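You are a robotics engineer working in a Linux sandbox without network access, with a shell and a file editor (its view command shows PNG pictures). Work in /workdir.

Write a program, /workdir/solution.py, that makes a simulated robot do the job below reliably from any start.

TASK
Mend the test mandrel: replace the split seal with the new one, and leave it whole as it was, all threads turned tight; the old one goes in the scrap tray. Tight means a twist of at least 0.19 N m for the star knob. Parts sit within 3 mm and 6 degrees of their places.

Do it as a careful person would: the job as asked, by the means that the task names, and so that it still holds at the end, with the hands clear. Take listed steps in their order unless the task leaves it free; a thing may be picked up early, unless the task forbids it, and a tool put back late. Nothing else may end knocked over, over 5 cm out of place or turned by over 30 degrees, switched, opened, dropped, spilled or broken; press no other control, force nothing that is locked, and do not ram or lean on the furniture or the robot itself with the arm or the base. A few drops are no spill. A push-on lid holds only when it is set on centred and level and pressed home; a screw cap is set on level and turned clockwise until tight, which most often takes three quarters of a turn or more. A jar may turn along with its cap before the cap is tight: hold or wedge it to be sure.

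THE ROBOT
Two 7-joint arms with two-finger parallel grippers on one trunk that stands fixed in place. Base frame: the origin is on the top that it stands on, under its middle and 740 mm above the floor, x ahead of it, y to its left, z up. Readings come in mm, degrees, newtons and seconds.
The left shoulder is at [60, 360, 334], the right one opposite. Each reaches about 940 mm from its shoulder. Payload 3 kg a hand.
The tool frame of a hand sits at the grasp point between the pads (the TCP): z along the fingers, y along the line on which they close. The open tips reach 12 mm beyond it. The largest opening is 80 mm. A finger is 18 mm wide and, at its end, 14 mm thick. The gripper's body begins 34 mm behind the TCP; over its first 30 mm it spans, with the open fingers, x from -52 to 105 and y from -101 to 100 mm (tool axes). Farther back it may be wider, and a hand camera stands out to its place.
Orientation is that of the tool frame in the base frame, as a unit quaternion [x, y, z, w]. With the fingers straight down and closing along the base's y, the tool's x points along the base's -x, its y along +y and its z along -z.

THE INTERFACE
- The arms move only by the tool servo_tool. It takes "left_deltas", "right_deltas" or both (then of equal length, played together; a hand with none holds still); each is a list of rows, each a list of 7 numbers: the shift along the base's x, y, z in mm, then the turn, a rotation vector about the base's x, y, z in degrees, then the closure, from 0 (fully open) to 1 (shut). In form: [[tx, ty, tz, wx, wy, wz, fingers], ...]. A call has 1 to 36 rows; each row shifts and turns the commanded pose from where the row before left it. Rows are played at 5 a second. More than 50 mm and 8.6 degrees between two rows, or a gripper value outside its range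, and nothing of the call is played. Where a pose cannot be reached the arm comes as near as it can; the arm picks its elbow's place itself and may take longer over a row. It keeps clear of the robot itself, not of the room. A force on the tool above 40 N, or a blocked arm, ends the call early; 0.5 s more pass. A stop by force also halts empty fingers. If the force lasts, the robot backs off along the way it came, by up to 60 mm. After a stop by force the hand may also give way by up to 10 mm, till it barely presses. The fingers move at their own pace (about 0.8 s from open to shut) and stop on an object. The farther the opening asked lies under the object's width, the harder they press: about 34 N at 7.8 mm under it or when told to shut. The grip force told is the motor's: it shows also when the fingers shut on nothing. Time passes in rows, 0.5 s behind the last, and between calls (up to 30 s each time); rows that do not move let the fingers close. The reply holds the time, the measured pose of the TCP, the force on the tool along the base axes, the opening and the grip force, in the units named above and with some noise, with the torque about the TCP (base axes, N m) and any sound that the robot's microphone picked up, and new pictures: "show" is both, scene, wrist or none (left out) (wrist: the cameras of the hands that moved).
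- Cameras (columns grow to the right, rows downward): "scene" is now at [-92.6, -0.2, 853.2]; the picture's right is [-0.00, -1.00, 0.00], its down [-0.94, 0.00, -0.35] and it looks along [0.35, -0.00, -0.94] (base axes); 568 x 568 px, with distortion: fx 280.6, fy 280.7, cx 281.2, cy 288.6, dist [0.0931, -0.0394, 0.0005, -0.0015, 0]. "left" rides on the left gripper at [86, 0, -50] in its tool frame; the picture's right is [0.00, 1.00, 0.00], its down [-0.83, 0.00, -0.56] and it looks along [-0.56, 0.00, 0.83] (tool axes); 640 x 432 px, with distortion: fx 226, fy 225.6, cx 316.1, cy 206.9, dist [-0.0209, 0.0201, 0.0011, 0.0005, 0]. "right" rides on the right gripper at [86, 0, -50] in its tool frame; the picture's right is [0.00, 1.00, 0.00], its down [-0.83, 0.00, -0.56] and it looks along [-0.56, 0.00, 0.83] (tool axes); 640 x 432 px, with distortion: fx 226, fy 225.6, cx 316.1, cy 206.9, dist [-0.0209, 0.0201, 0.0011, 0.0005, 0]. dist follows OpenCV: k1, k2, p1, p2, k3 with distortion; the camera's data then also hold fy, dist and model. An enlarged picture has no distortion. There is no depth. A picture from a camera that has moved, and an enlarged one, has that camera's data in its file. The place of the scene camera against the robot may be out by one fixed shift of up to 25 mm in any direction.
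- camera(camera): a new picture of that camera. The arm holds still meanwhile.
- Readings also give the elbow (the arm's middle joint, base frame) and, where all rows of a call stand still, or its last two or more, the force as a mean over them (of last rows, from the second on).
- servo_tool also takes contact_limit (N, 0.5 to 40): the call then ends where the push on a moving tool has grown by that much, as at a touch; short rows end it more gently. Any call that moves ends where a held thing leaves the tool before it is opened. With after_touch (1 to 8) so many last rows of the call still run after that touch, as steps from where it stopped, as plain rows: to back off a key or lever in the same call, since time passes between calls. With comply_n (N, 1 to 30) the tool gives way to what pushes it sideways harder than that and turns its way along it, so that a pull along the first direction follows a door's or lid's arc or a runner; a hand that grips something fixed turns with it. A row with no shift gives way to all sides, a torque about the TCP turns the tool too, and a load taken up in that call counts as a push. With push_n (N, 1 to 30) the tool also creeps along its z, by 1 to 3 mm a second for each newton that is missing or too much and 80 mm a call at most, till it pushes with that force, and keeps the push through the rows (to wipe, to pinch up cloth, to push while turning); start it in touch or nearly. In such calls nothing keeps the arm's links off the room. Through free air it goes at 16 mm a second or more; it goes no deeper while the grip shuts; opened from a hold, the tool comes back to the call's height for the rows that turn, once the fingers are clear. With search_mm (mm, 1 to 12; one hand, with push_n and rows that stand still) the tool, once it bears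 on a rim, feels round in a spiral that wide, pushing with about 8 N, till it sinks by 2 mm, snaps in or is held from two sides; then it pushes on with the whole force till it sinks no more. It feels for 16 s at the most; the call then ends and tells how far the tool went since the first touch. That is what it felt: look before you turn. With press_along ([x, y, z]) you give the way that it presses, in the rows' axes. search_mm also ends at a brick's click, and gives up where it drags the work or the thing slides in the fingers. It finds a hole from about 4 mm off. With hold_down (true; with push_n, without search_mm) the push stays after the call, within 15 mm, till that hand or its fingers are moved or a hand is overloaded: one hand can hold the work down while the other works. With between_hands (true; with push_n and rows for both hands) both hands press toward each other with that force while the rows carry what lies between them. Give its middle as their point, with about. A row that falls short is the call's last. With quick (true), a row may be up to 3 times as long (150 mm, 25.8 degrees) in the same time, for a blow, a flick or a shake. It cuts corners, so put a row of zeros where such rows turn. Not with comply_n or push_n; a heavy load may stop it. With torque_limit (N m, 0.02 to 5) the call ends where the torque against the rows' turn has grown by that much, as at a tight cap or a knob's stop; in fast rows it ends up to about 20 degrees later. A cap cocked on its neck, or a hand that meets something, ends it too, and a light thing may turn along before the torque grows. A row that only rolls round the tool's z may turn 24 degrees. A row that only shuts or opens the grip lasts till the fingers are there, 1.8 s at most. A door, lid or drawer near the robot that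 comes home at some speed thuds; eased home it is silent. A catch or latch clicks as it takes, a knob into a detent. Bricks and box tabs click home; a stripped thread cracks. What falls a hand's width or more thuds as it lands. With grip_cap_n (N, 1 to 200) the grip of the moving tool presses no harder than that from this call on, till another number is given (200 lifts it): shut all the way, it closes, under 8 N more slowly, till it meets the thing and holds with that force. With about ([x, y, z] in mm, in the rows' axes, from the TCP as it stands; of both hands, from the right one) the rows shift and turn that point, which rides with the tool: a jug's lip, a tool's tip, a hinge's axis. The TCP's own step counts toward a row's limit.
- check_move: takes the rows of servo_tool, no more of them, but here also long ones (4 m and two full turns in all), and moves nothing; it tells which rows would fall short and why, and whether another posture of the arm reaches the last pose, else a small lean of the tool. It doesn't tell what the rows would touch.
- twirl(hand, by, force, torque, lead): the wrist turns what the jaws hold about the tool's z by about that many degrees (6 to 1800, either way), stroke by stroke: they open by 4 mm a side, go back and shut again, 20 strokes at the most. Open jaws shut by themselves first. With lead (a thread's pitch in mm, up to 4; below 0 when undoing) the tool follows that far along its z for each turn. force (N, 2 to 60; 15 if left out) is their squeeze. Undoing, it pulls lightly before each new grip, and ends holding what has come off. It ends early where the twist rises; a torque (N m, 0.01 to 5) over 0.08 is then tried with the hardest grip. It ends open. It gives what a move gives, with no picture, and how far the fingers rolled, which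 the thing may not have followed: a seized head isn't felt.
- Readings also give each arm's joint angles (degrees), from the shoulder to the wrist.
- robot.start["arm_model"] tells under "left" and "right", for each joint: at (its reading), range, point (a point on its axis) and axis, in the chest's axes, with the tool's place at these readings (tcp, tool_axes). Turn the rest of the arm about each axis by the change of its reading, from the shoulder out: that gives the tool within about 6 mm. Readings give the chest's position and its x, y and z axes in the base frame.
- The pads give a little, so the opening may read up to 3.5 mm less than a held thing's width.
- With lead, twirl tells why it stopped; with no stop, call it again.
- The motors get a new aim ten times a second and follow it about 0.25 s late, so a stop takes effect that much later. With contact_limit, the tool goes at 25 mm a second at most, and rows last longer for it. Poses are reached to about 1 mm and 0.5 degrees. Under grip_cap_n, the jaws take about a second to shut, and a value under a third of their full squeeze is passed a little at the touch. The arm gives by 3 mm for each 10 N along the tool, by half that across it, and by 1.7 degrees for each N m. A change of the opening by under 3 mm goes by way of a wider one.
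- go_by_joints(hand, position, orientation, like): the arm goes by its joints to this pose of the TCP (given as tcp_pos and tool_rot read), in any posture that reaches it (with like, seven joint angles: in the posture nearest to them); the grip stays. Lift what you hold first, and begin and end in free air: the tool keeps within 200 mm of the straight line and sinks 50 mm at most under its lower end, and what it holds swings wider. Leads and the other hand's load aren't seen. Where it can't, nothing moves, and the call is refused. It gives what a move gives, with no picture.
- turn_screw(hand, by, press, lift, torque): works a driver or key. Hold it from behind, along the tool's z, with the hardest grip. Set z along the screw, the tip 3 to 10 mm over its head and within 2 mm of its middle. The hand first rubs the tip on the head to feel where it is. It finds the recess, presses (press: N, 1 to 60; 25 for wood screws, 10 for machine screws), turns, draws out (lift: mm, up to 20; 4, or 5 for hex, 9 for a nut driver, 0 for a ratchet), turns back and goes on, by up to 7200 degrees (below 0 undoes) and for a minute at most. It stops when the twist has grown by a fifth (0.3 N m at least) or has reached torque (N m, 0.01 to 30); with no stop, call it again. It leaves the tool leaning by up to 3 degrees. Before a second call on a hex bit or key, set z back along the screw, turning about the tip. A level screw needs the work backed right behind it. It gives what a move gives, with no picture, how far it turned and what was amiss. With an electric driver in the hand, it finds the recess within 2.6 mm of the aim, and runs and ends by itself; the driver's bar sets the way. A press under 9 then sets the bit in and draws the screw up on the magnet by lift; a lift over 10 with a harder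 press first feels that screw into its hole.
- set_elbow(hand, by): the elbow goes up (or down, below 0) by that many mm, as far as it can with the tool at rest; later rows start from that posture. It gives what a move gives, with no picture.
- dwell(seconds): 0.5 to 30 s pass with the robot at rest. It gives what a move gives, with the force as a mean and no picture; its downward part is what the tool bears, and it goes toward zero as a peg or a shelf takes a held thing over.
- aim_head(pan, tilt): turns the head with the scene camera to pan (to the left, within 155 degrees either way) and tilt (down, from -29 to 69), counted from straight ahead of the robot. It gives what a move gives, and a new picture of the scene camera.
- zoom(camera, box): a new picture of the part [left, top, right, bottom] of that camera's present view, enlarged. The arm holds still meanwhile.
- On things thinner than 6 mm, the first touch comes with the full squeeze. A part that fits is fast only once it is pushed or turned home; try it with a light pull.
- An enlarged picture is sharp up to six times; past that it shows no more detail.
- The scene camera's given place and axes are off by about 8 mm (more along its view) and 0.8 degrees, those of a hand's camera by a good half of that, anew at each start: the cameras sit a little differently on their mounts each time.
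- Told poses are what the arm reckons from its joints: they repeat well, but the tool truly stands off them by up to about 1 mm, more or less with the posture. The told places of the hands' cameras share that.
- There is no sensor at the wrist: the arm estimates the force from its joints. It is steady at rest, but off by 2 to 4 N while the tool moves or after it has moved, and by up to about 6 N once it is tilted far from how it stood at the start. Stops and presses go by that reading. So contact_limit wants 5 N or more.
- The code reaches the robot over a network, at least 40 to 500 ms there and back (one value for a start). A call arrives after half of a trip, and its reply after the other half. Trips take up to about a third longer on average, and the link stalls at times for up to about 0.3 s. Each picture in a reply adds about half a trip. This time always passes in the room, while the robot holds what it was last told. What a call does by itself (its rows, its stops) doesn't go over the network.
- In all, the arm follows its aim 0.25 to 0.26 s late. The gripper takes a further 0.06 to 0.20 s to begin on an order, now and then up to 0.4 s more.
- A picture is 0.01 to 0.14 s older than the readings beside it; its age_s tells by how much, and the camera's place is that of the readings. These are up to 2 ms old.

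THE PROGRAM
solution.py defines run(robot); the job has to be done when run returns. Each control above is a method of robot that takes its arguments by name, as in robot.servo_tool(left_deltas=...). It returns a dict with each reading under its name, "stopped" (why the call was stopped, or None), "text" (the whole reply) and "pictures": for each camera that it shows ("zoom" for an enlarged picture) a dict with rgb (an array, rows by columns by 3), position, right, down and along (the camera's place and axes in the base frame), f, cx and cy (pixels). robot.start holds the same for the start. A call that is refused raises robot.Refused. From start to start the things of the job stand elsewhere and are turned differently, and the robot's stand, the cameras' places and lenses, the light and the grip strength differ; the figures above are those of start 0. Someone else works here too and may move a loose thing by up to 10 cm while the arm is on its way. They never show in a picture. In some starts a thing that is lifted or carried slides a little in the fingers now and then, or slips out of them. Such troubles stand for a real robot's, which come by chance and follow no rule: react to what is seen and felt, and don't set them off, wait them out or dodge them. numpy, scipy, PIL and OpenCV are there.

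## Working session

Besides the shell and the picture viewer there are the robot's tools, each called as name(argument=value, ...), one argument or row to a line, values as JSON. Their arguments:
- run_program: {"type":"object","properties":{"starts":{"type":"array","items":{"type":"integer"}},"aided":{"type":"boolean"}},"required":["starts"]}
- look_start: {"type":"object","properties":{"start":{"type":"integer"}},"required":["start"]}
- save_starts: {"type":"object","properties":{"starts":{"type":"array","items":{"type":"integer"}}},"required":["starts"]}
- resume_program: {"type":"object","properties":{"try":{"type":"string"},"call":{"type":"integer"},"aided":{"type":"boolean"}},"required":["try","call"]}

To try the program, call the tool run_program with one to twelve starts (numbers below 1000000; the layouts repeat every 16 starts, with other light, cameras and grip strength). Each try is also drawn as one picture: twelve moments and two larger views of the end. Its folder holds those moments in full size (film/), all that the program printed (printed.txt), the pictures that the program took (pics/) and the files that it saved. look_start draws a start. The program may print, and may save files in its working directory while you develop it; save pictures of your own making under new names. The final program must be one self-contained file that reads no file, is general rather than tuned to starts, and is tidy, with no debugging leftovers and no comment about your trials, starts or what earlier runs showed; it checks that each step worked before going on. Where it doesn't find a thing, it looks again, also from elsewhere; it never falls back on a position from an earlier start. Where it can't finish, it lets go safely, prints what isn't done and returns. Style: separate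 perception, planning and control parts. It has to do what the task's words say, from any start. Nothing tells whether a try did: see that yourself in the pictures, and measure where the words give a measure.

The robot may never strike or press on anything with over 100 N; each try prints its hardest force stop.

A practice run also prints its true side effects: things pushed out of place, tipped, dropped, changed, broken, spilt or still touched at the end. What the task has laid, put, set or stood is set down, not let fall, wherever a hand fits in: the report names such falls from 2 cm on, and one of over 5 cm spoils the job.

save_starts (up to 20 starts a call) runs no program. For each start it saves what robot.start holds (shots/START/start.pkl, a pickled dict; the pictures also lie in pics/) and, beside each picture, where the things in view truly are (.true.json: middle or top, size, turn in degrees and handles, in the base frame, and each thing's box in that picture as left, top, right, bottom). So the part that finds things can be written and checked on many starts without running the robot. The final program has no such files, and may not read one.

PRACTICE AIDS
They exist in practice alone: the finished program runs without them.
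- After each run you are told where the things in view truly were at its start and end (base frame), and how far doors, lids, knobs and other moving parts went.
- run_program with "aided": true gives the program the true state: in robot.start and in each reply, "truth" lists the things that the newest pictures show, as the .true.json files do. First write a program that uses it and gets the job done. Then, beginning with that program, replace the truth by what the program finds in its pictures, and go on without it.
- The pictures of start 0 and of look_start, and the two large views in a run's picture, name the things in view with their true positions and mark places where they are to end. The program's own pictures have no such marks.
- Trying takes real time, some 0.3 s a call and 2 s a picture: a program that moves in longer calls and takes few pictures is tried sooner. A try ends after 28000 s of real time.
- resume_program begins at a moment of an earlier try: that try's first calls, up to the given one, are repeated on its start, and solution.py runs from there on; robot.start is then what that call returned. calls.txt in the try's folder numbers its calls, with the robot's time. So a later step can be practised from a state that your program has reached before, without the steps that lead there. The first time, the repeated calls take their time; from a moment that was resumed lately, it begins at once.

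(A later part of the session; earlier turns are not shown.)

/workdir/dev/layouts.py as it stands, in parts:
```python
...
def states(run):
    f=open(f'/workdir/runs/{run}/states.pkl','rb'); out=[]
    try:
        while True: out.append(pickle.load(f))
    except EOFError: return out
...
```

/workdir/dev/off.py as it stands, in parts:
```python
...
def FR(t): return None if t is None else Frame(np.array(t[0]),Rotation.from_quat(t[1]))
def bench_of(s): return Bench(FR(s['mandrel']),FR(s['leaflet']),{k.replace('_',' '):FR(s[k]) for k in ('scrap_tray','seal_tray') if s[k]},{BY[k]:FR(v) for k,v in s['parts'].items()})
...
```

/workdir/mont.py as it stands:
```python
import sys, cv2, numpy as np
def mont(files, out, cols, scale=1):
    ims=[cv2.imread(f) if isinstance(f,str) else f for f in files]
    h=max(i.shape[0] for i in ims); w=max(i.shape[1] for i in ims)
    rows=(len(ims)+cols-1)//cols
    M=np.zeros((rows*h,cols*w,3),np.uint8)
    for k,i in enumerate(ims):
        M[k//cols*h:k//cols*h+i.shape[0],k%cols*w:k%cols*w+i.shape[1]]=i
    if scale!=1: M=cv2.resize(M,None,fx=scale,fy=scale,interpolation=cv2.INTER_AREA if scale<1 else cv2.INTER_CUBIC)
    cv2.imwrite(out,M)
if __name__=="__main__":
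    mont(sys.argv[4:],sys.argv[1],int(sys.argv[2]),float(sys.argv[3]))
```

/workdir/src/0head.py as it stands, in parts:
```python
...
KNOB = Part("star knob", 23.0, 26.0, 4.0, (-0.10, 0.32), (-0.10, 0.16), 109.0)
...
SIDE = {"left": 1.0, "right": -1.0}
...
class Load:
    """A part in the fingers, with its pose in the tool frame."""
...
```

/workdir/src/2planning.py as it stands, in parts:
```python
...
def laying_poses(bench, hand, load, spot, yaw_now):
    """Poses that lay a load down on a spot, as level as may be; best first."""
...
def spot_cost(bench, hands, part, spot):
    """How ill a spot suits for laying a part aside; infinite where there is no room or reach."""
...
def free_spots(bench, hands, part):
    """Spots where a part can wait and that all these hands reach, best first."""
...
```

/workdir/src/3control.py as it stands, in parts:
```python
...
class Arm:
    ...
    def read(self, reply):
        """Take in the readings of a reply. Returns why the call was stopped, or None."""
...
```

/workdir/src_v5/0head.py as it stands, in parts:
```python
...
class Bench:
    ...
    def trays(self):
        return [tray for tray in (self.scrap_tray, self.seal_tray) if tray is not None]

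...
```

```bash
cd /workdir && cat src/4job.py | head -300
```

```text
# ======================================================================================
# The job
# ======================================================================================

PARTS = (KNOB, RING, OLD_SEAL, NEW_SEAL)
TRIES = 10
RESTING_BEARING = 70.0  # a resting arm's shoulder is turned this far toward the other arm


class Job:
    """The steps of the repair. One arm works at a time while the other rests out of its way."""

    def __init__(self, robot):
        # A refused call, or a fit that breaks down on a bad picture, counts as a trouble too.
        self.troubles = (Trouble, robot.Refused, ValueError, LookupError, cv2.error)
        self.arm, self.idle = Arm(robot, "right"), Arm(robot, "left")
        self.bench = Bench()
        self.load = None
        self.homes = {}            # where the trays stood before the work
        self.part_strayed = False  # whether a part has got away, and so may have knocked a tray aside

    # ---- Getting about ----

    def routes_to(self, pose):
        return routes(self.bench, self.arm.hand, self.arm.pose, pose, self.arm.width, self.load)

    def find_route(self, goals, checks=60):
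        """The first of some poses that the hand can get to, and its route to the hover over it."""
        options = ((goal, route) for goal in goals
                   for route in islice(self.routes_to(hover_over(self.bench, goal)), 6))
        for goal, route in islice(options, checks):
            if self.arm.can_follow(route + [goal]):
                return goal, route
        raise NoWay(f"the {self.arm.hand} hand finds no way to its goal")

    def travel(self, *poses):
        """Go to the first of some poses that the hand can get to."""
        arm = self.arm
        for pose in poses:
            if np.allclose(pose, arm.pose):
                return
            high = min(arm.pose[2], pose[2]) > HIGH - 50
            for route in [[pose]] if high else self.routes_to(pose):
                if arm.can_follow(route):
                    arm.go(*route)
                    return
        raise NoWay(f"the {arm.hand} hand finds no way to where it would look")

    def withdraw(self):
        self.travel(*(survey_poses(self.arm.hand, round_number)[0] for round_number in (0, 2)))

    def straighten(self):
        self.withdraw()
        self.arm.wake()

    def use(self, hand):
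        if hand != self.arm.hand:
            self.withdraw()
            self.arm.rest(SIDE[hand] * RESTING_BEARING)
            self.arm, self.idle = self.idle, self.arm
            self.arm.wake()
        if not self.arm.calibrated:
            self.calibrate_camera()

    def make_room(self, point):
        """Turn the resting arm's shoulder out of the way of work close to it."""
        wrist = wrist_centre(self.arm.hand, np.append(point, [0, 0])) - SHOULDER[self.idle.hand]
        if norm(wrist[:2]) < 260 and abs(bearing(wrist) - self.idle.facing) > 20:
            self.idle.rest(bearing(wrist))

    # ---- Looking ----

    def wide_view(self):
        view = self.arm.look()
        view.hide_robot()
        if self.load:
            view.hide((self.arm.tool * self.load.frame).out(1.2 * rim_points(self.load.part)))
        return view

    def loose_parts(self):
        return [part for part in self.bench.parts if part not in self.bench.stack()]

    def survey(self, needed, hoped_for=()):
        """Look over the table, from other places too, till the things with these names are seen."""
        missing = {*needed, *hoped_for}
        for round_number in range(SURVEY_ROUNDS):
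            views = []
            for pose in survey_poses(self.arm.hand, round_number):
                try:
                    self.travel(pose)
                except NoWay:
                    continue
                views.append(self.wide_view())
            if views:
                parts = [part for part in PARTS if part.name in missing or part in self.loose_parts()]
                missing -= update_bench(self.bench, views, parts)
            if not missing:
                return
        if missing & set(needed):
            raise Trouble("not found: " + ", ".join(missing & set(needed)))

    def mandrel_view(self):
        top = circle(24, self.bench.column_height())
        return self.arm.look(self.bench.mandrel.out(np.vstack([BOLTS, top])))

    def calibrate_camera(self):
        """Look at the mandrel from several sides to learn its axis and how the hand's camera sits."""
        views, stack = [], self.bench.stack()
        for pose in mandrel_view_poses(self.bench, self.arm.hand):
            self.travel(pose)
            views.append(self.mandrel_view())
        self.arm.mount, self.bench.mandrel = calibrate(
            views, self.bench.mandrel, 1.0 if self.idle.calibrated else 20.0, stack[-1] if stack else None)
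        self.arm.calibrated = True
        self.bench.parts.update({part: self.bench.seat(part) for part in stack})

    def fit_close_up(self, part, near):
        view = self.arm.look(near + corners(-np.full(3, part.radius), np.full(3, part.radius)))
        if self.bench.on_post(near):
            return fit_on_post([view], part, self.bench.mandrel)
        return fit_lying([view], part, near, self.bench.floors_near(near, part))

    def look_closely(self, part, near):
        """Look for a part under the hand, if need be from a second side. Returns its pose, or None."""
        hover, fits = self.arm.pose, [self.fit_close_up(part, near)]
        if fits[0][1] < 0.8:
            with suppress(NoWay):
                self.travel(*second_look_poses(self.arm.hand, hover))
                fits.append(self.fit_close_up(part, near))
                self.travel(hover)
        frame, support = best_fit(fits)
        if support < 0.68:
            self.bench.parts.pop(part, None)
            return None
        self.bench.parts[part] = frame
        return frame

    def search(self, part):
        """Look for a lost part: on the post, then all over the table."""
        self.part_strayed = True
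        self.travel(mandrel_view_poses(self.bench, self.arm.hand)[-1])
        if not self.look_closely(part, self.bench.seat(part).at + 8 * UP):
            self.look_round_for(part)

    def look_round_for(self, part):
        """From on high, take an enlarged look at each spot where a part seems to lie."""
        fits = [(None, 0.66)]
        for pose in chain(*(survey_poses(self.arm.hand, number) for number in range(SURVEY_ROUNDS))):
            with suppress(NoWay):
                self.travel(pose)
                view = self.wide_view()
                update_bench(self.bench, [view], self.loose_parts())
                for place, _ in spot_part(view, part):
                    if best_fit(fits)[1] < 0.8:
                        fits.append(self.fit_close_up(part, place))
            if best_fit(fits)[1] >= 0.8:
                break
        if best_fit(fits)[0] is None:
            raise Trouble(f"the {part.name} is nowhere to be seen")
        self.bench.parts[part] = best_fit(fits)[0]

    def check_load(self):
        """Make sure that the load is still held. Returns whether its pose in the fingers was seen."""
        part, tool = self.load.part, self.arm.tool
        held = self.load.frame.out(1.25 * rim_points(part))
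        view = self.arm.look(tool.out(np.vstack([held, held + UP * 10])))
        frame, support = fit_held(view, part, tool, self.load.frame)
        if not self.arm.holding:
            raise Trouble(f"the {part.name} has left the fingers")
        seen = support > 0.66 and not self.load.askew
        if seen:
            self.load.frame = frame
        return seen

    # ---- Picking up ----

    def approach(self, part, plan, opening):
        """Bring the hand over a part, following it if it has been moved. Returns the pose to go down to."""
        for _ in range(5):
            expected = self.bench.parts[part]
            self.make_room(expected.at)
            self.arm.set_opening(FULL_OPENING)
            goal, route = self.find_route(plan(self.bench, self.arm.hand, part, self.arm.pose[3]))
            self.arm.go(*route[:-1])
            if not self.bench.on_post(expected.at):
                update_bench(self.bench, [self.wide_view()], self.loose_parts())
                if not self.still_suits(goal, part, expected, opening):
                    continue
            self.arm.go(route[-1])
            if not self.look_closely(part, self.bench.parts[part].at):
                raise Trouble(f"the {part.name} is not where it was")
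            if self.still_suits(goal, part, expected, opening) and np.allclose(self.arm.pose, route[-1]):
                return shifted(goal, self.bench.parts[part].at - expected.at)
        raise Trouble(f"the place of the {part.name} does not settle")

    def still_suits(self, goal, part, expected, opening):
        """Whether a pose that was planned at a part holds good after a new look."""
        seen = self.bench.parts[part]
        pose = shifted(goal, seen.at - expected.at)
        return (norm(seen.at - expected.at) < 6 and norm(seen.axis - expected.axis) < 0.2
                and room_at(self.bench, self.arm.hand, pose, finger_points(opening), part) is not None)

    def slide_clear(self, part):
        """Shift a hemmed-in part with the very fingertips to where there is room to grip it."""
        arm = self.arm
        start = self.approach(part, stroke_poses, PINCH_OPENING)
        frame = self.bench.parts[part]
        shift = stroke(frame, start)
        arm.reach_down(start, PINCH_OPENING, 2.5)
        if dips_into_hole(frame, start):  # pinched and just lifted, it does not drag a tray along
            arm.set_opening(0.0)
            arm.play([shifted(start, UP * 6), shifted(start, UP * 6 + shift), shifted(start, UP + shift)],
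                     step=3.0, contact_limit=12)
            arm.set_opening(PINCH_OPENING)
        else:
            arm.feel(shifted(arm.pose, shift), 10)
        arm.go(hover_over(self.bench, arm.pose), step=12.0)
        arm.set_opening(FULL_OPENING)
        if not self.look_closely(part, frame.at + 0.9 * shift):
            raise Trouble(f"the {part.name} did not come along")

    def get_at(self, part, hands):
        """Bring the first hand that can over a part, shifted clear if need be. Returns the grip pose."""
        for plan, hand in product((grip_poses, stroke_poses), hands):
            if plan(self.bench, hand, part, 0.0):
                with suppress(NoWay):
                    self.use(hand)
                    if plan is stroke_poses:
                        self.slide_clear(part)
                    return self.approach(part, grip_poses, part.opening)
        del self.bench.parts[part]  # so that it is looked for afresh
        raise Trouble(f"no hand gets at the {part.name}")

    def unscrew(self, grip):
        """Turn the gripped knob till it comes off its thread."""
        arm, highest = self.arm, KNOB_ON_STUD + KNOB.grip_height
        if grip[2] > highest - 1.5:  # it barely sits on the stud, and must find the thread to leave it
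            arm.twirl(60)
        for turns in range(1, 13):
            if "come off" in arm.twirl(-360):
                return arm.set_opening(0.0)
            arm.square_up(grip, min(grip[2] + turns * THREAD_PITCH, highest))
        raise Trouble("the star knob does not come off")

    def pick(self, part, destination):
        """Take up a part, if possible with a hand that also reaches its destination."""
        frame = self.bench.parts[part]
        hands = ["right", "left"]
        if part is KNOB and frame.tilt > 150:  # it will change hands, so both must be ready
            self.use("left")
            hands.reverse()
        hands.sort(key=lambda hand: [not reaches_upright(hand, point) for point in (frame.at, destination)])
        grip = self.get_at(part, hands)
        self.arm.close_round(gripped(part, self.bench.parts[part], tool_frame(grip)), grip)
        load = gripped(part, self.bench.parts[part], self.arm.tool)
        if part is KNOB and self.bench.on_post(grip):
            self.unscrew(grip)
        del self.bench.parts[part]
        self.load = load
        if self.arm.feel(hover_over(self.bench, self.arm.pose), 22, step=5.0):
            self.release()
        if not self.arm.holding:
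            raise Trouble(f"the {part.name} did not come along")

    def turn_over(self):
        """Right an upturned knob: its hand holds it up from below, and the other takes it from above."""
        giver, taker = self.arm, self.idle
        self.check_load()
        if abs(self.load.level_pitch) > 8 or self.load.askew or not taker.calibrated:
            raise NoWay("the star knob cannot be passed on as it is held")
        self.withdraw()
        taker.rest(0.0)
        try:
            giver.swing(READY)
            giver.roll_forearm(FINGERS_UP)
            self.check_load()
            offered = giver.tool * self.load.frame
            grip = taking_pose(taker.hand, giver.tool, offered)
            taker.go(shifted(grip, UP * 90))
            taker.close_round(gripped(KNOB, offered, tool_frame(grip)), grip)
            self.arm, self.idle, self.load = taker, giver, gripped(KNOB, offered, taker.tool)
        finally:
            self.idle.set_opening(FULL_OPENING)
            taker.go(at_height(taker.pose, max(taker.pose[2], giver.tool.at[2] + 90)), step=20.0)
            taker.rest(SIDE[giver.hand] * RESTING_BEARING)
            giver.roll_forearm(READY)
            self.idle.rest(SIDE[self.arm.hand] * RESTING_BEARING)
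            self.arm.wake()

    # ---- Putting down ----

    def release(self):
        """Open the fingers and draw them up clear of what they held."""
        self.arm.set_opening(self.load.part.opening)
        self.load = None
        self.arm.go(hover_over(self.bench, self.arm.pose), step=12.0)
        self.arm.set_opening(FULL_OPENING)

    def lay_down(self, find_spots):
        """Set the load down on the first of some spots that can be had, and see that it lies there."""
```

```bash
cd /workdir && sed -n 300,540p src/4job.py; cat dev/cov.py; cat dev/q.py; cat build.sh
```

```text
        """Set the load down on the first of some spots that can be had, and see that it lies there."""
        arm, part = self.arm, self.load.part
        for _ in range(4):
            goal, route = self.find_route(
                pose for spot in find_spots()[:16]
                for pose in laying_poses(self.bench, arm.hand, self.load, spot, arm.pose[3])[:3])
            spot = tool_frame(goal).out(self.load.frame.at)
            arm.go(*route[:-1])
            before = things_distance(self.bench, spot[None])
            update_bench(self.bench, [self.wide_view()], self.loose_parts())
            if (abs(things_distance(self.bench, spot[None]) - before) < 8
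                    and room_at(self.bench, arm.hand, goal, finger_points(part.opening), part) is not None):
                break
        else:
            raise Trouble(f"no settled spot for the {part.name}")
        arm.go(route[-1])
        self.check_load()
        goal = laying_pose(self.bench, self.load, spot, *goal[3:])
        arm.feel(shifted(goal, UP * 6), 8, step=5.0)
        arm.feel(goal, 6, step=1.2)
        if not arm.holding or arm.tool.at[2] > goal[2] + 8:
            raise Trouble(f"the {part.name} did not get down to its spot")
        self.release()
        if not self.look_closely(part, spot):
            raise Trouble(f"the {part.name} is not where it was laid")

    def lay_aside(self, hands=None):
        self.lay_down(lambda: free_spots(self.bench, hands or [self.arm.hand], self.load.part))

    def lay_in_scrap_tray(self):
        self.lay_down(lambda: scrap_spots(self.bench))
        if not self.is_scrapped():
            raise Trouble("the split seal does not lie flat in the scrap tray")

    def is_scrapped(self):
        seal = self.bench.parts[OLD_SEAL]
        return seal.is_flat and covers(self.bench.trays[SCRAP_TRAY], TRAY, seal.at, OLD_SEAL.radius - 2)

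    def lower_onto_post(self, height):
        """Centre the load over the post and lower it till its middle is at a height, or under it."""
        arm, part = self.arm, self.load.part
        yaw = post_yaw(self.bench, arm.hand)

        def seated(axis):
            if abs(self.load.level_pitch) > 24 or self.load.roll > 3.5:
                raise NoWay(f"the {part.name} lies too askew in the fingers")
            return carrying_pose(self.load, axis + UP * height, yaw, self.load.level_pitch)

        arm.go(*self.find_route([seated(self.bench.mandrel.at)])[1])
        axis = sight_axis(arm.look(self.bench.mandrel.out(BOLTS)), self.bench.mandrel)
        if not self.check_load():
            raise NoWay(f"it is not seen how the {part.name} lies in the fingers")
        goal = seated(axis)
        over_stud = shifted(goal, UP * (STUD_TOP + 4 + part.height / 2 - height))
        if arm.feel(over_stud, 8, step=5.0):
            raise Trouble(f"the {part.name} met the stud too soon")
        arm.settle(over_stud)
        if part is KNOB:
            arm.feel(shifted(goal, -2.5 * UP), 7, step=1.0)
        else:
            arm.feel(shifted(goal, -UP), 14, step=2.5)
        if arm.holding and arm.tool.at[2] > goal[2] + 2:
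            arm.play([arm.pose] * 4, push_n=10, search_mm=4, press_along=[0, 0, -1])
            arm.adopt_measured_pose()
        if not arm.holding or arm.tool.at[2] > goal[2] + 2:
            raise Trouble(f"the {part.name} did not go down on the post")

    def slide_onto_post(self):
        part = self.load.part
        self.lower_onto_post(part.seat)
        self.release()
        self.check_seated(part)

    def check_seated(self, part):
        seat = self.bench.seat(part).at
        frame = self.look_closely(part, seat)
        if frame is None or norm(frame.at - seat) > 2.8 or frame.tilt > 5:
            raise Trouble(f"the {part.name} is not on its seat")

    def screw_on(self):
        """Set the knob on the stud and turn it till it stands up to the twist that is asked for."""
        arm = self.arm
        self.lower_onto_post(KNOB_ON_STUD)
        knob = self.bench.parts[KNOB] = arm.aim * self.load.frame
        self.load = None
        square = np.append(knob.at + UP * KNOB.grip_height, [arm.pose[3], 0.0])
        if norm(square - arm.pose) > 2:  # the wrist must turn about the knob's own axis
            arm.set_opening(KNOB.opening)
            arm.settle(square)
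        for _ in range(12):
            stiff = "twist" in arm.twirl(360, torque=1.6 * TIGHT)
            arm.square_up(knob.at, max(arm.pose[2], KNOB.seat + KNOB.grip_height))
            if stiff:
                arm.settle(arm.pose)
                if arm.bears_twist(TIGHT):
                    break
        else:
            raise Trouble("the star knob does not get tight")
        arm.set_opening(FULL_OPENING)
        arm.go(hover_over(self.bench, arm.pose), step=12.0)
        self.check_seated(KNOB)

    def draw_home(self, name, home):
        """Take a tray by its wall and slide it back to where it stood."""
        tray = self.bench.trays[name]
        hands = [hand for hand in SIDE if wall_poses(self.bench, hand, name, home, 0.0)]
        if not hands:
            raise NoWay(f"no hand gets at the {name}")
        self.use(max(hands, key=lambda hand: norm(tray.at - SHOULDER[hand])))
        self.make_room(tray.at)
        arm = self.arm
        grip, route = self.find_route(wall_poses(self.bench, arm.hand, name, home, arm.pose[3]))
        arm.go(*route)
        arm.reach_down(grip, PINCH_OPENING, 4.0)
        arm.set_opening(0.0)
        arm.feel(shifted(homeward_pose(grip, tray, home), UP), 12, step=4.0)
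        arm.set_opening(PINCH_OPENING)
        arm.go(hover_over(self.bench, arm.pose), step=12.0)
        arm.set_opening(FULL_OPENING)

    # ---- Steps, each tried again from what is then seen ----

    def get_ready(self):
        self.idle.rest(-SIDE[self.idle.hand] * RESTING_BEARING)
        self.arm.wake()
        self.survey(["mandrel"], ["leaflet"])
        self.bench.parts.update({part: self.bench.seat(part) for part in (KNOB, RING, OLD_SEAL)})
        self.calibrate_camera()
        self.withdraw()
        self.bench = Bench(self.bench.mandrel, parts=self.bench.parts)
        self.survey([SCRAP_TRAY, NEW_SEAL.name], ["leaflet", SEAL_TRAY])
        self.homes = dict(self.bench.trays)

    def move(self, part, put):
        """Pick up a part and put it; where that hand or grip cannot, lay it down to be taken anew."""
        for _ in range(5):
            if self.load is None:
                if part not in self.bench.parts:
                    self.search(part)
                destination = self.bench.trays[SCRAP_TRAY] if part is OLD_SEAL else self.bench.seat(part)
                self.pick(part, destination.at)
            try:
                if self.load.upturned:
                    self.turn_over()
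                return put()
            except NoWay:
                if self.load is None:
                    raise
                if self.arm.contorted:
                    self.straighten()
                else:
                    self.lay_aside(list(SIDE))
        raise Trouble(f"no hand gets the {part.name} to its place")

    def check_scrap(self):
        if self.load is None:
            self.look_round_for(OLD_SEAL)
        if self.load or not self.is_scrapped():
            self.move(OLD_SEAL, self.lay_in_scrap_tray)

    def check_trays(self):
        if not self.part_strayed:
            return
        self.survey([], self.homes)
        for name, home in self.homes.items():
            if is_displaced(self.bench.trays[name], home):
                self.draw_home(name, home)
                self.survey([name])
                if is_displaced(self.bench.trays[name], home):
                    raise Trouble(f"the {name} is not back where it stood")

    def back_off(self):
        """After a trouble: keep what is still held, and draw the hand up into free air."""
        arm = self.arm
        arm.steady_twist()
        if self.load and not arm.holding:
            self.load = None
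        if self.load is None and arm.squeeze > 3 and arm.width > 3:
            arm.set_opening(min(arm.width + 8, FULL_OPENING))
        if arm.pose[2] < STUD_TOP + 30:
            arm.play([hover_over(self.bench, arm.pose)], step=8.0)
        if self.load is None:
            arm.set_opening(FULL_OPENING)

    def attempt(self, step):
        """Do a step. After a trouble, try again; after several, straighten the arm and look round first."""
        for failures in range(TRIES):
            try:
                if failures:
                    self.back_off()
                if failures > 1 and self.bench.mandrel:
                    self.straighten()
                    self.survey([])
                step()
                return True
            except self.troubles as trouble:
                print(f"Trouble: {trouble}.")
        return False

    def let_go(self):
        """Set down what is still held: on a free spot, in the tray, or else right under the hand."""
        for put in (self.lay_aside, lambda: self.lay_down(lambda: scrap_spots(self.bench))):
            with suppress(*self.troubles):
                self.back_off()
                if self.load:
                    put()
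        if self.load:
            self.arm.feel(at_height(self.arm.pose, 15), 7, step=5.0)
            self.release()

    def steps(self):
        return [
            ("find the things", self.get_ready),
            ("take off the star knob", lambda: self.move(KNOB, self.lay_aside)),
            ("take off the pressure ring", lambda: self.move(RING, self.lay_aside)),
            ("lay the split seal in the scrap tray", lambda: self.move(OLD_SEAL, self.lay_in_scrap_tray)),
            ("fit the new seal", lambda: self.move(NEW_SEAL, self.slide_onto_post)),
            ("refit the pressure ring", lambda: self.move(RING, self.slide_onto_post)),
            ("screw the star knob on tight", lambda: self.move(KNOB, self.screw_on)),
            ("see that the trays stand where they stood", self.check_trays),
            ("see that the split seal still lies in the scrap tray", self.check_scrap),
        ]


def run(robot):
    job = Job(robot)
    steps = job.steps()
    while steps and job.attempt(steps[0][1]):
        steps.pop(0)
    with suppress(*job.troubles):
        if steps:
            job.let_go()
        job.withdraw()
    print(f"Not done: {'; '.join(name for name, _ in steps)}." if steps else "The mandrel is mended.")
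exec(open('dev/off.py').read())
from multiprocessing import Pool
cnt=int(sys.argv[1]); modes=sys.argv[2].split(',')
def one(a):
    k,mode=a
    rng=np.random.default_rng(k)
    part={'lean':KNOB,'knob':KNOB,'seal':NEW_SEAL,'ring':RING}[mode]
    m=b.mandrel.at
    b.parts={p:b.mandrel*flat_frame(0,0,p.seat) for p in (NEW_SEAL,RING) if p.seat<part.seat}
    for p in (KNOB,RING):
        if p.seat>part.seat: b.parts[p]=flat_frame(*free_spots(b,['right'],p)[0][:2],p.height/2)
    while True:
        p=m+np.array([rng.uniform(-150,170),rng.uniform(-170,170),0]); 
        turn=spin(UP*rng.uniform(0,360))*spin([47 if mode=='lean' else 0,0,0])
        p[2]=b.floor(p)-turn.apply(rim_points(part))[:,2].min()
        f=Frame(p,turn)
        pts=f.out(rim_points(part))+UP*0.01
        if things_distance(b,pts)>-TOL*(b.floor(p)!=15) and robot_distance(pts)>0: break
    b.parts[part]=f; best=0
    for h in ('right','left'):
        g=grip_poses(b,h,part,0)
        if g: best=max(best,2 if gripped(part,f,tool_frame(g[0])).askew else 3)
        if best==3: break
    if best==0: best=int(any(stroke_poses(b,h,part,0) for h in ('right','left')))
    return p,best
TOL=3
ims=[]
for run,n in zip(sys.argv[3::2],sys.argv[4::2]):
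  b=P(run,int(n)).bench
  for mode in modes:
    t=time.time()
    with Pool(2) as p: R=p.map(one,[(k,mode) for k in range(cnt)])
    print(run,mode,np.bincount([r[1] for r in R]),round(time.time()-t))
    im=np.full((440,500,3),255,np.uint8); q=lambda p:(int(250-p[1]+b.mandrel.at[1]),int(p[0]+20))
    for fr,size in ((b.mandrel,PLATE),(b.trays.get(SCRAP_TRAY),TRAY),(b.trays.get(SEAL_TRAY),TRAY)):
        if fr: cv2.polylines(im,[np.array([q(fr.out(size*[x,y,0])) for x,y in ((-.5,-.5),(.5,-.5),(.5,.5),(-.5,.5))])],True,(0,0,0))
    cv2.line(im,q(b.leaflet.out([0,-210,0])),q(b.leaflet.out([0,210,0])),(0,0,0),2); cv2.circle(im,q([0,0]),55,(0,0,0))
    for p,k in R: cv2.circle(im,q(p),4,[(0,0,255),(255,0,0),(0,200,255),(0,160,0)][k],-1)
    cv2.putText(im,mode,(4,16),0,.6,(0,0,0)); ims.append(im)
mont(ims,'pics/m.png',len(modes),1)
exec(open('dev/layouts.py').read())
S=dict(states('033_start120'))
b=bench_of(S[max(n for n in S if n<=317)])
b.parts[KNOB]=Frame(np.array([235.9,200.8,17]),spin([180,0,0]))
print(b.trays[SEAL_TRAY].at,b.trays[SEAL_TRAY].heading,b.trays[SEAL_TRAY].into(b.parts[KNOB].at))
for h in SIDE: print(h,len(grip_poses(b,h,KNOB,0)),len(stroke_poses(b,h,KNOB,0)))
s=S[267]; print(s['load']); L=Load(KNOB,FR(s['load'][1])); print(L.level_pitch,L.roll)
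#!/bin/sh
# usage: build.sh [dev] [extra files]
cd /workdir
cat src/0head.py src/1perception.py src/2planning.py src/3control.py src/4job.py > solution.py
if [ "$1" = dev ]; then shift; cat dev/harness.py "$@" >> solution.py; fi
python3 -c "import solution"
```

```bash
cd /workdir && python3 dev/q.py; cat runs/033_start120/printed.txt | head -40; cat dev/off.py dev/layouts.py dev/drop.py dev/lg.sh dev/ar.sh; cat dev/harness.py
```

```text
[188.6 217.2   0. ] 28.099999999999998 [ 34.   -36.75  17.  ]
left 0 0
right 0 0
('star knob', (array([0.27, 2.78, 2.86]), array([ 0.12,  0.91, -0.4 ,  0.05])))
-0.7166940208553711 47.912052023110554
Trouble: the pressure ring is not where it was.
Trouble: the star knob did not come along.
Trouble: the right hand finds no way to its goal.
Trouble: the right arm was stopped: stopped in row 21 (right hand): the held thing left the tool; the commanded pose is now the measured one.
Trouble: no hand gets at the star knob.
Trouble: no hand gets at the star knob.
Trouble: no hand gets at the star knob.
Trouble: no hand gets at the star knob.
Trouble: no hand gets at the star knob.
Trouble: no hand gets at the star knob.
Trouble: no hand gets at the star knob.
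Not done: screw the star knob on tight; see that the trays stand where they stood; see that the split seal still lies in the scrap tray.
calls 414 t 856.7 real 657
import sys,pickle,time,glob; sys.path.insert(0,'/workdir')
from mont import mont
exec(''.join(open(f'/workdir/src/{n}.py').read() for n in ('0head','1perception','2planning','3control','4job')))
np.set_printoptions(suppress=True,precision=2,linewidth=200)
N={KNOB:'star knob',RING:'pressure ring',OLD_SEAL:'split seal',NEW_SEAL:'seal'}
BY={p.name:p for p in N}
def load(f): return pickle.load(open(f,'rb'))
def FR(t): return None if t is None else Frame(np.array(t[0]),Rotation.from_quat(t[1]))
def bench_of(s): return Bench(FR(s['mandrel']),FR(s['leaflet']),{k.replace('_',' '):FR(s[k]) for k in ('scrap_tray','seal_tray') if s[k]},{BY[k]:FR(v) for k,v in s['parts'].items()})
def V(f,mount=None,robot=False):
    d=load(f); pic=dict(d['pic'])
    if pic['rgb'].ndim<3: pic['rgb']=cv2.imdecode(pic['rgb'],1)
    v=View(pic,d.get('mount',np.zeros(6)) if mount is None else mount,d.get('cast',np.ones(3))); v.tool=Frame(d['tcp'],Rotation.from_quat(d['rot'])); v.hide_hand(v.tool,d['width'])
    if robot: v.hide_robot()
    v.T={t['name']:t for t in d['truth']}; v.raw=pic['rgb']; v.d=d
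    if 'state' in d: v.bench=bench_of(d['state']); l=d['state']['load']; v.load=l and Load(BY[l[0]],FR(l[1]))
    return v
def P(run,n,**k): return V(f'/workdir/runs/{run}/p{n:03d}.pkl',**k)
def draw(v,pts=(),col=(0,255,0),mask=True):
    im=np.ascontiguousarray(v.raw[...,::-1]).astype(np.uint8)
    if mask: im[v.clear==0]=im[v.clear==0]*[1,.8,.8]
    for p in pts:
        for q in v.project(p): cv2.circle(im,tuple(np.round(np.clip(q,-9,9999)*8).astype(int)),6,col,-1,cv2.LINE_AA,3)
    return im
def ol(v,part,f): return f.out(outline(v,part,f)[0])
if __name__=="__main__" and len(sys.argv)>3 and sys.argv[0].endswith('off.py'):
    ims=[];run=None
    for a in sys.argv[3:]:
        if a.isdigit(): im=draw(P(run,int(a)),mask=False); cv2.putText(im,f'{run} {a}',(4,16),0,.55,(255,0,255),2); ims.append(im)
        else: run=a
    mont(ims,'/workdir/pics/m.png',int(sys.argv[1]),float(sys.argv[2]))
exec(open('/workdir/dev/off.py').read())
import re,os
def states(run):
    f=open(f'/workdir/runs/{run}/states.pkl','rb'); out=[]
    try:
        while True: out.append(pickle.load(f))
    except EOFError: return out
def first_benches():
    B={}
    for d in sorted(glob.glob('/workdir/runs/0[2-9]*_start*')):
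        run=os.path.basename(d)
        if not os.path.exists(d+'/states.pkl'): continue
        for n,s in states(run):
            if s['scrap_tray'] and 'new seal' in s['parts'] and n<40 and len(s['parts'])==4 and s['parts']['star knob'][0][2]>100:
                B.setdefault(int(run.split('start')[1])%16,[]).append((run,s)); break
    return B

_play = Arm.play
_D = dict(rng=None, left=4)
def _p(self, waypoints, step=36.0, turn=7.5, **limits):
    j = _S['job']
    if _D['rng'] is None: _D['rng'] = np.random.default_rng(int(np.asarray(self.robot.start['pictures']['right']['rgb']).sum()) % 100000 + SEED)
    rng = _D['rng']
    if j.load and self is j.arm and len(waypoints) > 1 and not limits and _D['left'] and max(w[2] for w in waypoints) < 200 and rng.random() < (0.55 if j.load.part is KNOB else 0.35):
        rows = self.rows(waypoints, step, turn)[:36]
        k = int(rng.integers(0, len(rows))); rows = [list(r) for r in rows[:k + 3]]
        for r in rows[k:]: r[6] = 1 - min(80, self.width + 8) / 80
        _D['left'] -= 1; _log('INJECTED DROP', j.load.part.name)
        self.read(self.robot.servo_tool(**{f'{self.hand}_deltas': rows}))
        self.read(self.robot.servo_tool(**{f'{self.hand}_deltas': [[0.0] * 6 + [1.0]]}))
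        self.adopt_measured_pose()
        return 'DROP ' + j.load.part.name
    return _play(self, waypoints, step, turn, **limits)
Arm.play = _p
SEED = 2
#!/bin/sh
# lg.sh RUN from to [all]
awk -v a=$2 -v b=$3 '$1>=a && $1<=b' runs/$1/log.txt | if [ -n "$4" ]; then cat; else grep -v -E '^ *[0-9]+ +[0-9.]+ +(servo|dwell).*\]  $|zoom|camera|find_route|> (use|move|approach|release)'; fi | sed -e 's/  */ /g; s/\[ /[/g; s/the force on the tool changed by as much as was asked.*/TOUCH/; s/contact_limit/cl/' | cut -c1-${W:-190}
#!/bin/sh
# ar.sh RUN PATTERN before after [all]
n=$(grep -E "$2" runs/$1/log.txt | head -${K:-1} | tail -1 | awk '{print $1}')
dev/lg.sh $1 $((n-$3)) $((n+$4)) $5 | grep -v -E "find_(tray|leaflet|part|route)|camera|> use|! (move|pick|approach)"


# ---------------- DEV HARNESS ----------------
import pickle as _pk, traceback as _tb, time as _time
np.set_printoptions(suppress=True, precision=1, linewidth=220)
_LOG = None
_S = dict(n=0, t=0, pics=0, truth={}, job=None)
_N = {KNOB: 'star knob', RING: 'pressure ring', OLD_SEAL: 'split seal', NEW_SEAL: 'seal'}
def _log(*a):
    print('%4d %6.1f' % (_S['n'], _S['t']), *a, file=_LOG, flush=True)
class _Spy:
    def __init__(s, r): s._r = r; s.start = r.start; s.Refused = r.Refused
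    def __getattr__(s, name):
        f = getattr(s._r, name)
        def call(**k):
            _S['n'] += 1
            try: r = f(**k)
            except s.Refused as e:
                _log('   REFUSED', name, e); raise
            _S['t'] = r.get('t', _S['t'])
            for t in r.get('truth') or []: _S['truth'][t['name']] = t
            hand = k.get('hand') or k.get('camera') or ('left' if 'left_deltas' in k else 'right')
            opt = {a: b for a, b in k.items() if not a.endswith('deltas') and a not in ('hand', 'position', 'orientation')}
            if name in ('camera', 'zoom'):
                j = _S['job']; a = j.arm; pic = dict(list(r['pictures'].values())[0])
                pic['rgb'] = cv2.imencode('.png', np.ascontiguousarray(pic['rgb']))[1]
                _pk.dump(dict(pic=pic, truth=r.get('truth') or [], tcp=a.tool.at, rot=a.tool.turn.as_quat(), width=a.width, mount=a.mount, cast=a.cast, state=_state()), open('p%03d.pkl' % _S['n'], 'wb'))
                _log('   ', name, opt)
            elif name == 'check_move':
                if 'every row is in reach' not in r['text']: _log('    check', r['text'][:260].replace('\n', ' '))
            else:
                g = lambda x: np.array(r[hand + '_' + x])
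                e = (Rotation.from_quat(g('tool_rot')) * FINGERS_DOWN.inv()).as_euler('ZYX', degrees=True)
                snd = [l for l in r['text'].split('\n') if 'sound' in l or 'heard' in l or 'rolled' in l]
                _log('   ', name[:5], hand[0], len(k.get(hand + '_deltas', [])), opt or '', g('tcp_pos'), e, 'F', g('ft_force'), 'Tz', g('ft_torque')[2], 'w', g('gripper_width'), g('grip_force'), 'q', g('joint angles').round().astype(int), r['stopped'] or '', snd or '')
                _pk.dump((_S['n'], _state()), open('states.pkl', 'ab'))
            return r
        return call
def _fr(f): return None if f is None else (f.at.copy(), f.turn.as_quat())
def _state():
    j = _S['job']; b = j.bench
    return dict(hand=j.arm.hand, arms={a.hand: (a.mount, a.calibrated, a.facing) for a in (j.arm, j.idle)}, load=j.load and (j.load.part.name, _fr(j.load.frame)),
                parts={p.name: _fr(f) for p, f in b.parts.items()}, mandrel=_fr(b.mandrel), leaflet=_fr(b.leaflet), scrap_tray=_fr(b.trays.get(SCRAP_TRAY)), seal_tray=_fr(b.trays.get(SEAL_TRAY)))
def _show(x):
    if isinstance(x, Frame): return '<%s tilt %.1f head %.0f>' % (x.at, x.tilt, x.heading)
    if isinstance(x, Part): return x.name
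    if isinstance(x, (tuple, list, set)): return '(' + ', '.join(_show(y) for y in x) + ')'
    if isinstance(x, float): return '%.2f' % x
    if isinstance(x, (np.ndarray, str, int, bool, np.bool_)) or x is None: return str(x)
    return type(x).__name__
def _tr(part):
    t = _S['truth'].get(_N[part]); return '' if t is None else 'TRUE %s tilt %s' % (t['centre'], t.get('tilt'))
def _wrap(owner, name, enter=True):
    f = getattr(owner, name) if owner else globals()[name]
    def g(*a, **k):
        args = _show(a[1:] if owner else [x for x in a if isinstance(x, (Part, bool))])
        if enter: _log('>', name, args)
        try: r = f(*a, **k)
        except Trouble as e:
            _log('!', name, e); raise
        if not enter or r is not None:
            _log('=', name, args, _show(r), 'world ' + _show(a[2] * r[0]) if name == 'fit_held' else '', *[_tr(x) for x in a if isinstance(x, Part)])
        return r
    if owner: setattr(owner, name, g)
    else: globals()[name] = g
for _n in ('use', 'survey', 'pick', 'approach', 'unscrew', 'lay_down', 'lower_onto_post', 'screw_on', 'back_off', 'release', 'move', 'withdraw', 'turn_over', 'let_go', 'check_scrap', 'check_trays', 'draw_home', 'slide_clear'): _wrap(Job, _n)
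_wrap(Job, 'find_route', False); _wrap(Arm, 'bears_twist', False)
for _n in ('find_leaflet', 'find_tray', 'find_plate', 'find_part', 'calibrate', 'sight_axis', 'fit_held', 'fit_on_post', 'fit_lying'): _wrap(None, _n, False)
_init = Job.__init__
def _i(self, robot): _S['job'] = self; _init(self, robot)
Job.__init__ = _i
_run = run
def run(robot):
    global _LOG
    _LOG = open('log.txt', 'w'); t = _time.time()
    try: _run(_Spy(robot))
    except Exception:
        _log(_tb.format_exc()); print('CRASH', _tb.format_exc()[-400:])
    print('calls', _S['n'], 't', _S['t'], 'real', round(_time.time() - t))
```

```bash
cd /workdir && W=170 dev/lg.sh 033_start120 225 300
```

```text
 228 547.8 = fit_on_post (pressure ring) (<[193.8 -20. 87.9] tilt 0.0 head -16>, 1.00) 
 228 547.8 > pick (star knob, [194.3 -19.3 109. ])
 231 554.2 = find_leaflet () <[364. 12.5 0. ] tilt 0.0 head 4> 
 231 554.2 = find_tray (True) None 
 231 554.2 = find_tray (False) <[190.6 213.6 0. ] tilt 0.0 head 28> 
 231 554.2 = find_part (star knob) <[240.2 101. 13. ] tilt 0.0 head 28> 
 231 554.2 = find_part (split seal) None 
 233 556.6 = fit_lying (star knob) (<[240.3 100.8 13. ] tilt 0.0 head 27>, 0.84) 
 233 556.6 = approach (star knob, function, 53.00) [240.3 100.8 17. 113.7 0. ] 
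 238 567.7 servo r 9 {'cl': 22} [239.1 101.5 58. ] [113.5 -0. -0.3] F [1.3 -1.4 -0.8] Tz 0.0 w 0.0 22.0 q [7 42 56 132 -62 39 -3] stopped in row 9 (right hand): the held 
 241 571.8 ! pick the star knob did not come along
 241 571.8 ! move the star knob did not come along
 241 571.8 > back_off ()
 246 576.6 = fit_on_post (star knob) (<[200.2 -15.5 109.4] tilt 0.0 head 18>, 0.17) 
 249 580.2 = fit_on_post (star knob) (<[190.7 -18.6 109.3] tilt 0.0 head -1>, 0.28) 
 254 588.6 = find_leaflet () <[364. 12.5 0. ] tilt 0.0 head 4> 
 254 588.6 = find_tray (True) <[190.4 -272.6 0. ] tilt 0.0 head 0> 
 254 588.6 = find_tray (False) <[187.8 212.8 0. ] tilt 0.0 head 27> 
 254 588.6 = find_part (split seal) <[187.5 -273.8 12. ] tilt 0.0 head -0> 
 255 588.6 = fit_lying (star knob) (<[248.3 110.8 17.7] tilt 47.5 head 133>, 1.00) 
 255 588.6 > pick (star knob, [194.3 -19.3 109. ])
 258 598.2 = find_leaflet () <[364. 12.5 0. ] tilt 0.0 head 4> 
 258 598.2 = find_tray (True) None 
 258 598.2 = find_tray (False) <[191.4 212.8 0. ] tilt 0.0 head 27> 
 258 598.2 = find_part (split seal) None 
 258 598.2 = fit_lying (star knob) (<[249.6 111.4 17.2] tilt 48.0 head 134>, 0.90) 
 258 598.2 = find_part (star knob) <[248.3 110.8 17.7] tilt 47.5 head 133> 
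 260 602.0 = fit_lying (star knob) (<[249.3 111.1 17.9] tilt 47.9 head 133>, 0.94) 
 260 602.0 = approach (star knob, function, 53.00) [252.7 113.3 21.7 123. 0. ] 
 267 614.4 > screw_on ()
 267 614.4 > lower_onto_post (118.50)
 267 614.4 ! lower_onto_post the star knob lies too askew in the fingers
 267 614.4 ! screw_on the star knob lies too askew in the fingers
 267 614.4 > lay_down (function)
 267 614.4 ! lay_down the right hand finds no way to its goal
 267 614.4 ! move the right hand finds no way to its goal
 267 614.4 > back_off ()
 269 621.9 > withdraw ()
 271 626.8 servo r 21 [299.2 -57.1 397.5] [1.3 33.2 0. ] F [-1.8 -1.2 0.5] Tz -0.21 w 0.0 24.7 q [-71 33 122 126 1 92 59] stopped in row 21 (right hand): the held thing l
 271 626.8 ! withdraw the right arm was stopped: stopped in row 21 (right hand): the held thing left the tool; the commanded pose is now the measured one
 271 626.8 > back_off ()
 273 629.3 > withdraw ()
 276 634.7 go_by r 0 {'like': [55.0, 0.0, 0.0, 90.0, 0.0, 90.0, 0.0]} [377.9 94.3 525.8] [54.9 0. 0.2] F [0. -1.2 -2.4] Tz -0.04 w 79.3 0.0 q [43 0 12 90 0 90 0] 
 277 637.7 > survey (())
 281 640.0 = find_leaflet () <[364. 12.5 0. ] tilt 0.0 head 4> 
 281 640.0 = find_tray (True) <[190.4 -272.6 0. ] tilt 0.0 head 0> 
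 281 640.0 = find_tray (False) <[187.4 214. 0. ] tilt 0.0 head 28> 
 281 640.0 = find_part (split seal) <[187. -274.4 12.2] tilt 0.0 head 0> 
 284 645.7 = fit_on_post (star knob) (<[193.7 -16.5 109.1] tilt 0.0 head -9>, 0.13) 
 287 649.5 = fit_on_post (star knob) (<[190.7 -20.1 109.4] tilt 0.0 head 7>, 0.24) 
 292 657.8 = find_leaflet () <[364. 12.5 0. ] tilt 0.0 head 4> 
 292 657.8 = find_tray (True) <[190.8 -271.8 0. ] tilt 0.0 head 0> 
 292 657.8 = find_tray (False) <[187.4 214.4 0. ] tilt 0.0 head 28> 
 292 657.8 = find_part (split seal) <[187.4 -273.1 12. ] tilt 0.0 head -0> 
 293 657.8 = fit_lying (star knob) (<[234.5 198.1 17. ] tilt 180.0 head 2>, 0.99) 
 293 657.8 > pick (star knob, [194.3 -19.3 109. ])
 293 657.8 > withdraw ()
 294 660.9 go_by r 0 {'like': [55.0, 0.0, 0.0, 90.0, 0.0, 90.0, 0.0]} [377.8 94.5 525.4] [55. 0.1 -0.2] F [0.1 -1.9 -2. ] Tz -0.05 w 79.3 0.0 q [49 0 6 90 0 90 0] 
 296 666.6 go_by r 0 {'like': [70.0, 0.0, -70.0, 58.0, 0.0, 122.0, 0.0]} [512.5 -359.4 716.7] [0.1 -0.1 -0.1] F [1.9 -2.1 -2.2] Tz 0.05 w 79.3 0.1 q [59 0 -58 58 0 122 0]
 297 669.1 go_by l 0 {'like': [55.0, 0.0, 0.0, 90.0, 0.0, 90.0, 0.0]} [377.5 -94.7 525.2] [-54.8 -0.1 -0.1] F [0.5 0.7 1.6] Tz 0.07 w 80.0 0.1 q [80 0 -25 90 0 90 0] 
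 298 672.1 ! pick no hand gets at the star knob
 298 672.1 ! move no hand gets at the star knob
 298 672.1 > back_off ()
 299 676.4 > withdraw ()
 300 678.2 go_by l 0 {'like': [55.0, 0.0, 0.0, 90.0, 0.0, 90.0, 0.0]} [377.5 -94.5 525.5] [-55. 0.2 -0.1] F [-0.9 -0.2 0.7] Tz -0.2 w 80.0 0.2 q [60 0 -5 90 0 90 0] 
```

```bash
cd /workdir && cat > dev/q2.py <<'E'
exec(open('dev/layouts.py').read())
S=dict(states('033_start120'))
s=S[267]; b=bench_of(s); L=Load(KNOB,FR(s['load'][1]))
print({k:(v.at,v.heading) for k,v in b.trays.items()}, b.leaflet.at,b.leaflet.heading,b.mandrel.at,b.mandrel.heading)
for hands in (list(SIDE),['right']):
    sp=free_spots(b,hands,KNOB)
    print(hands,len(sp))
    for p in sp[:24]:
        print('  ',p,round(spot_cost(b,hands,KNOB,p)),len(laying_poses(b,'right',L,p,123)))
E
python3 dev/q2.py; python3 dev/off.py 2 1 033_start120 254 292
```

```text
{'scrap tray': (array([ 190.4, -272.6,    0. ]), 0.3), 'seal tray': (array([191.4, 212.8,   0. ]), 27.40000000000001)} [364.   12.5   0. ] 3.5000000000000013 [194.32 -19.26   0.  ] 0.15562351988017367
['left', 'right'] 19
   [300.  30.   0.] 187 0
   [320. -50.   0.] 223 0
   [300. -70.   0.] 226 0
   [300.  60.   0.] 237 0
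   [320.  10.   0.] 247 0
   [ 300. -100.    0.] 284 0
   [290.  90.   0.] 297 0
   [ 320. -120.    0.] 340 0
   [310. 110.   0.] 359 0
   [320. -20.   0.] 368 0
   [330. -80.   0.] 385 0
   [320.  80.   0.] 405 0
   [ 440. -260.    0.] 423 0
   [ 330. -150.    0.] 426 0
   [ 420. -240.    0.] 454 0
   [ 410. -280.    0.] 458 0
   [ 390. -260.    0.] 490 0
   [410. 280.   0.] 535 0
   [320. 140.   0.] 610 0
['right'] 41
   [120. 100.   0.] 141 4
   [240. 100.   0.] 145 3
   [270. 100.   0.] 174 4
   [300.  30.   0.] 187 0
   [300.  60.   0.] 206 0
   [320. -50.   0.] 223 0
   [300. -70.   0.] 226 0
   [300.  90.   0.] 228 0
   [290. 120.   0.] 233 0
   [320.  10.   0.] 247 0
   [ 300. -100.    0.] 284 0
   [310. 140.   0.] 307 0
   [280. 300.   0.] 337 12
   [ 320. -120.    0.] 340 0
   [290. 270.   0.] 353 5
   [300. 320.   0.] 355 13
   [260. 330.   0.] 355 14
   [320. -20.   0.] 368 0
   [310. 290.   0.] 376 4
   [310. 250.   0.] 383 0
   [330. -80.   0.] 385 0
   [330. 310.   0.] 386 8
   [330. 270.   0.] 406 1
   [ 440. -300.    0.] 409 4
```

View /workdir/pics/m.png

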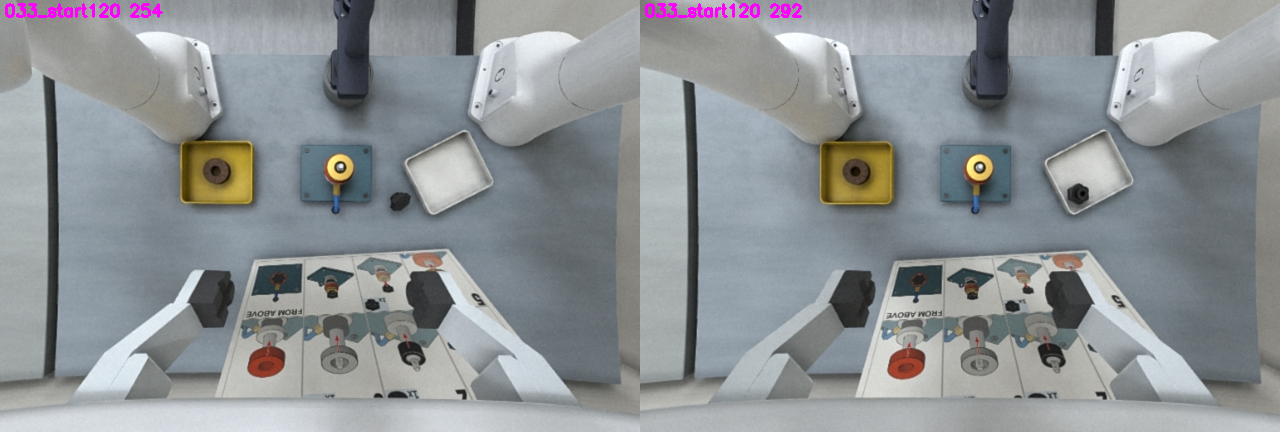

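```bash
cd /workdir && cat runs/033_start127/printed.txt | cut -c1-200; W=230 dev/ar.sh 033_start127 "40 N|above|overload" 14 4 all
```

```text
Trouble: the right arm was stopped: stopped in row 5 (right hand): the held thing left the tool; the commanded pose is now the measured one.
Trouble: the pressure ring did not come along.
Trouble: the new seal did not come along.
Trouble: the right arm was stopped: stopped in row 7 (right hand): the held thing left the tool; the commanded pose is now the measured one.
The mandrel is mended.
calls 325 t 857.6 real 620
 277 616.2 servo r 3 [290.6 189.9 58.7] [12.6 9.9 0.1] F [-2.8 1.6 -1.1] Tz -0.02 w 79.7 0.0 q [55 35 11 112 2 40 50] 
 278 616.2 = fit_lying (star knob) (<[289.1 189.9 13.1] tilt 0.0 head 29>, 0.97) 
 278 616.2 = approach (star knob, function, 53.00) [289.1 189.9 17.1 12.2 10. ] 
 279 617.7 servo r 1 [290.5 189.7 58.6] [12.6 9.9 0.1] F [-2.8 2.2 -0.3] Tz -0.02 w 52.8 0.0 q [55 35 11 112 2 40 50] 
 280 618.7 servo r 2 [289.4 189.9 40.4] [12.6 9.9 0.1] F [-0.8 -0.5 -0.6] Tz 0.03 w 52.8 0.0 q [55 38 11 111 2 38 50] 
 281 620.9 servo r 8 {'cl': 8} [290. 190.2 16.9] [12.6 9.9 0.2] F [-0.8 1.2 0.6] Tz -0.01 w 52.8 0.1 q [56 41 10 110 2 36 50] 
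 282 622.4 servo r 1 [289.9 190.2 16.8] [12.6 9.9 0.1] F [-0.4 1.5 0.1] Tz -0.01 w 44.2 37.7 q [56 41 10 110 2 36 50] 
 283 624.8 servo r 9 {'cl': 22} [289.8 189.9 59. ] [12.6 9.9 0.1] F [-0.9 -0.7 -1.2] Tz -0.11 w 44.2 36.7 q [55 35 11 112 2 40 50] 
 283 624.8 > screw_on ()
 283 624.8 > lower_onto_post (118.50)
 285 629.4 servo r 19 [194.7 81. 153.6] [123.1 9.9 0.1] F [0.6 0.9 1.7] Tz -0.04 w 44.2 37.2 q [47 7 27 140 -15 42 -36] 
 286 629.4 = sight_axis () [194.5 79.8 0. ] 
 287 629.4 = fit_held (star knob) (<[-0.5 0.7 3.7] tilt 170.4 head 164>, 0.99) world <[194.2 80.5 149.9] tilt 0.3 head 139> 
 288 631.5 servo r 5 {'cl': 8} [195.4 80.5 129.6] [123.4 9.7 -0.1] F [1.6 -0.1 0.8] Tz 0.1 w 44.2 36.8 q [47 10 26 140 -19 39 -34] 
 289 632.3 servo r 1 [195.4 80.3 129.4] [123.4 9.7 -0.1] F [1.4 -0.4 1. ] Tz 0.09 w 44.2 37.1 q [47 10 26 140 -19 39 -34] 
 290 634.4 servo r 10 {'cl': 7} [194.6 80.1 123. ] [123.5 9.7 0.1] F [2.2 0.2 -1.2] Tz -0.05 w 44.2 37.2 q [48 11 26 140 -20 38 -33] stopped in row 8 (right hand): the force on the tool passed its limit at 40 N (the readings are f
 291 635.4 servo r 1 [194.6 80.1 123. ] [123.5 9.7 0.1] F [2.1 0. -1.2] Tz -0.04 w 53.0 0.0 q [48 11 26 140 -20 38 -33] 
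 292 636.4 servo r 2 [194.4 79. 123.3] [123.5 -0.2 -0.1] F [1. -1.6 -0.4] Tz -0.13 w 53.0 0.1 q [43 9 29 146 -9 27 -44] 
 293 637.2 servo r 1 [194.3 79.1 123.2] [123.5 0. 0. ] F [0.8 -0.9 0.4] Tz -0.12 w 53.0 0.0 q [43 9 29 145 -10 27 -44] 
 294 638.0 servo r 1 [193.7 80.4 123.1] [123.5 0. 0. ] F [0.1 -1.4 0.6] Tz -0.11 w 53.0 0.0 q [43 9 29 145 -10 27 -44] 
```

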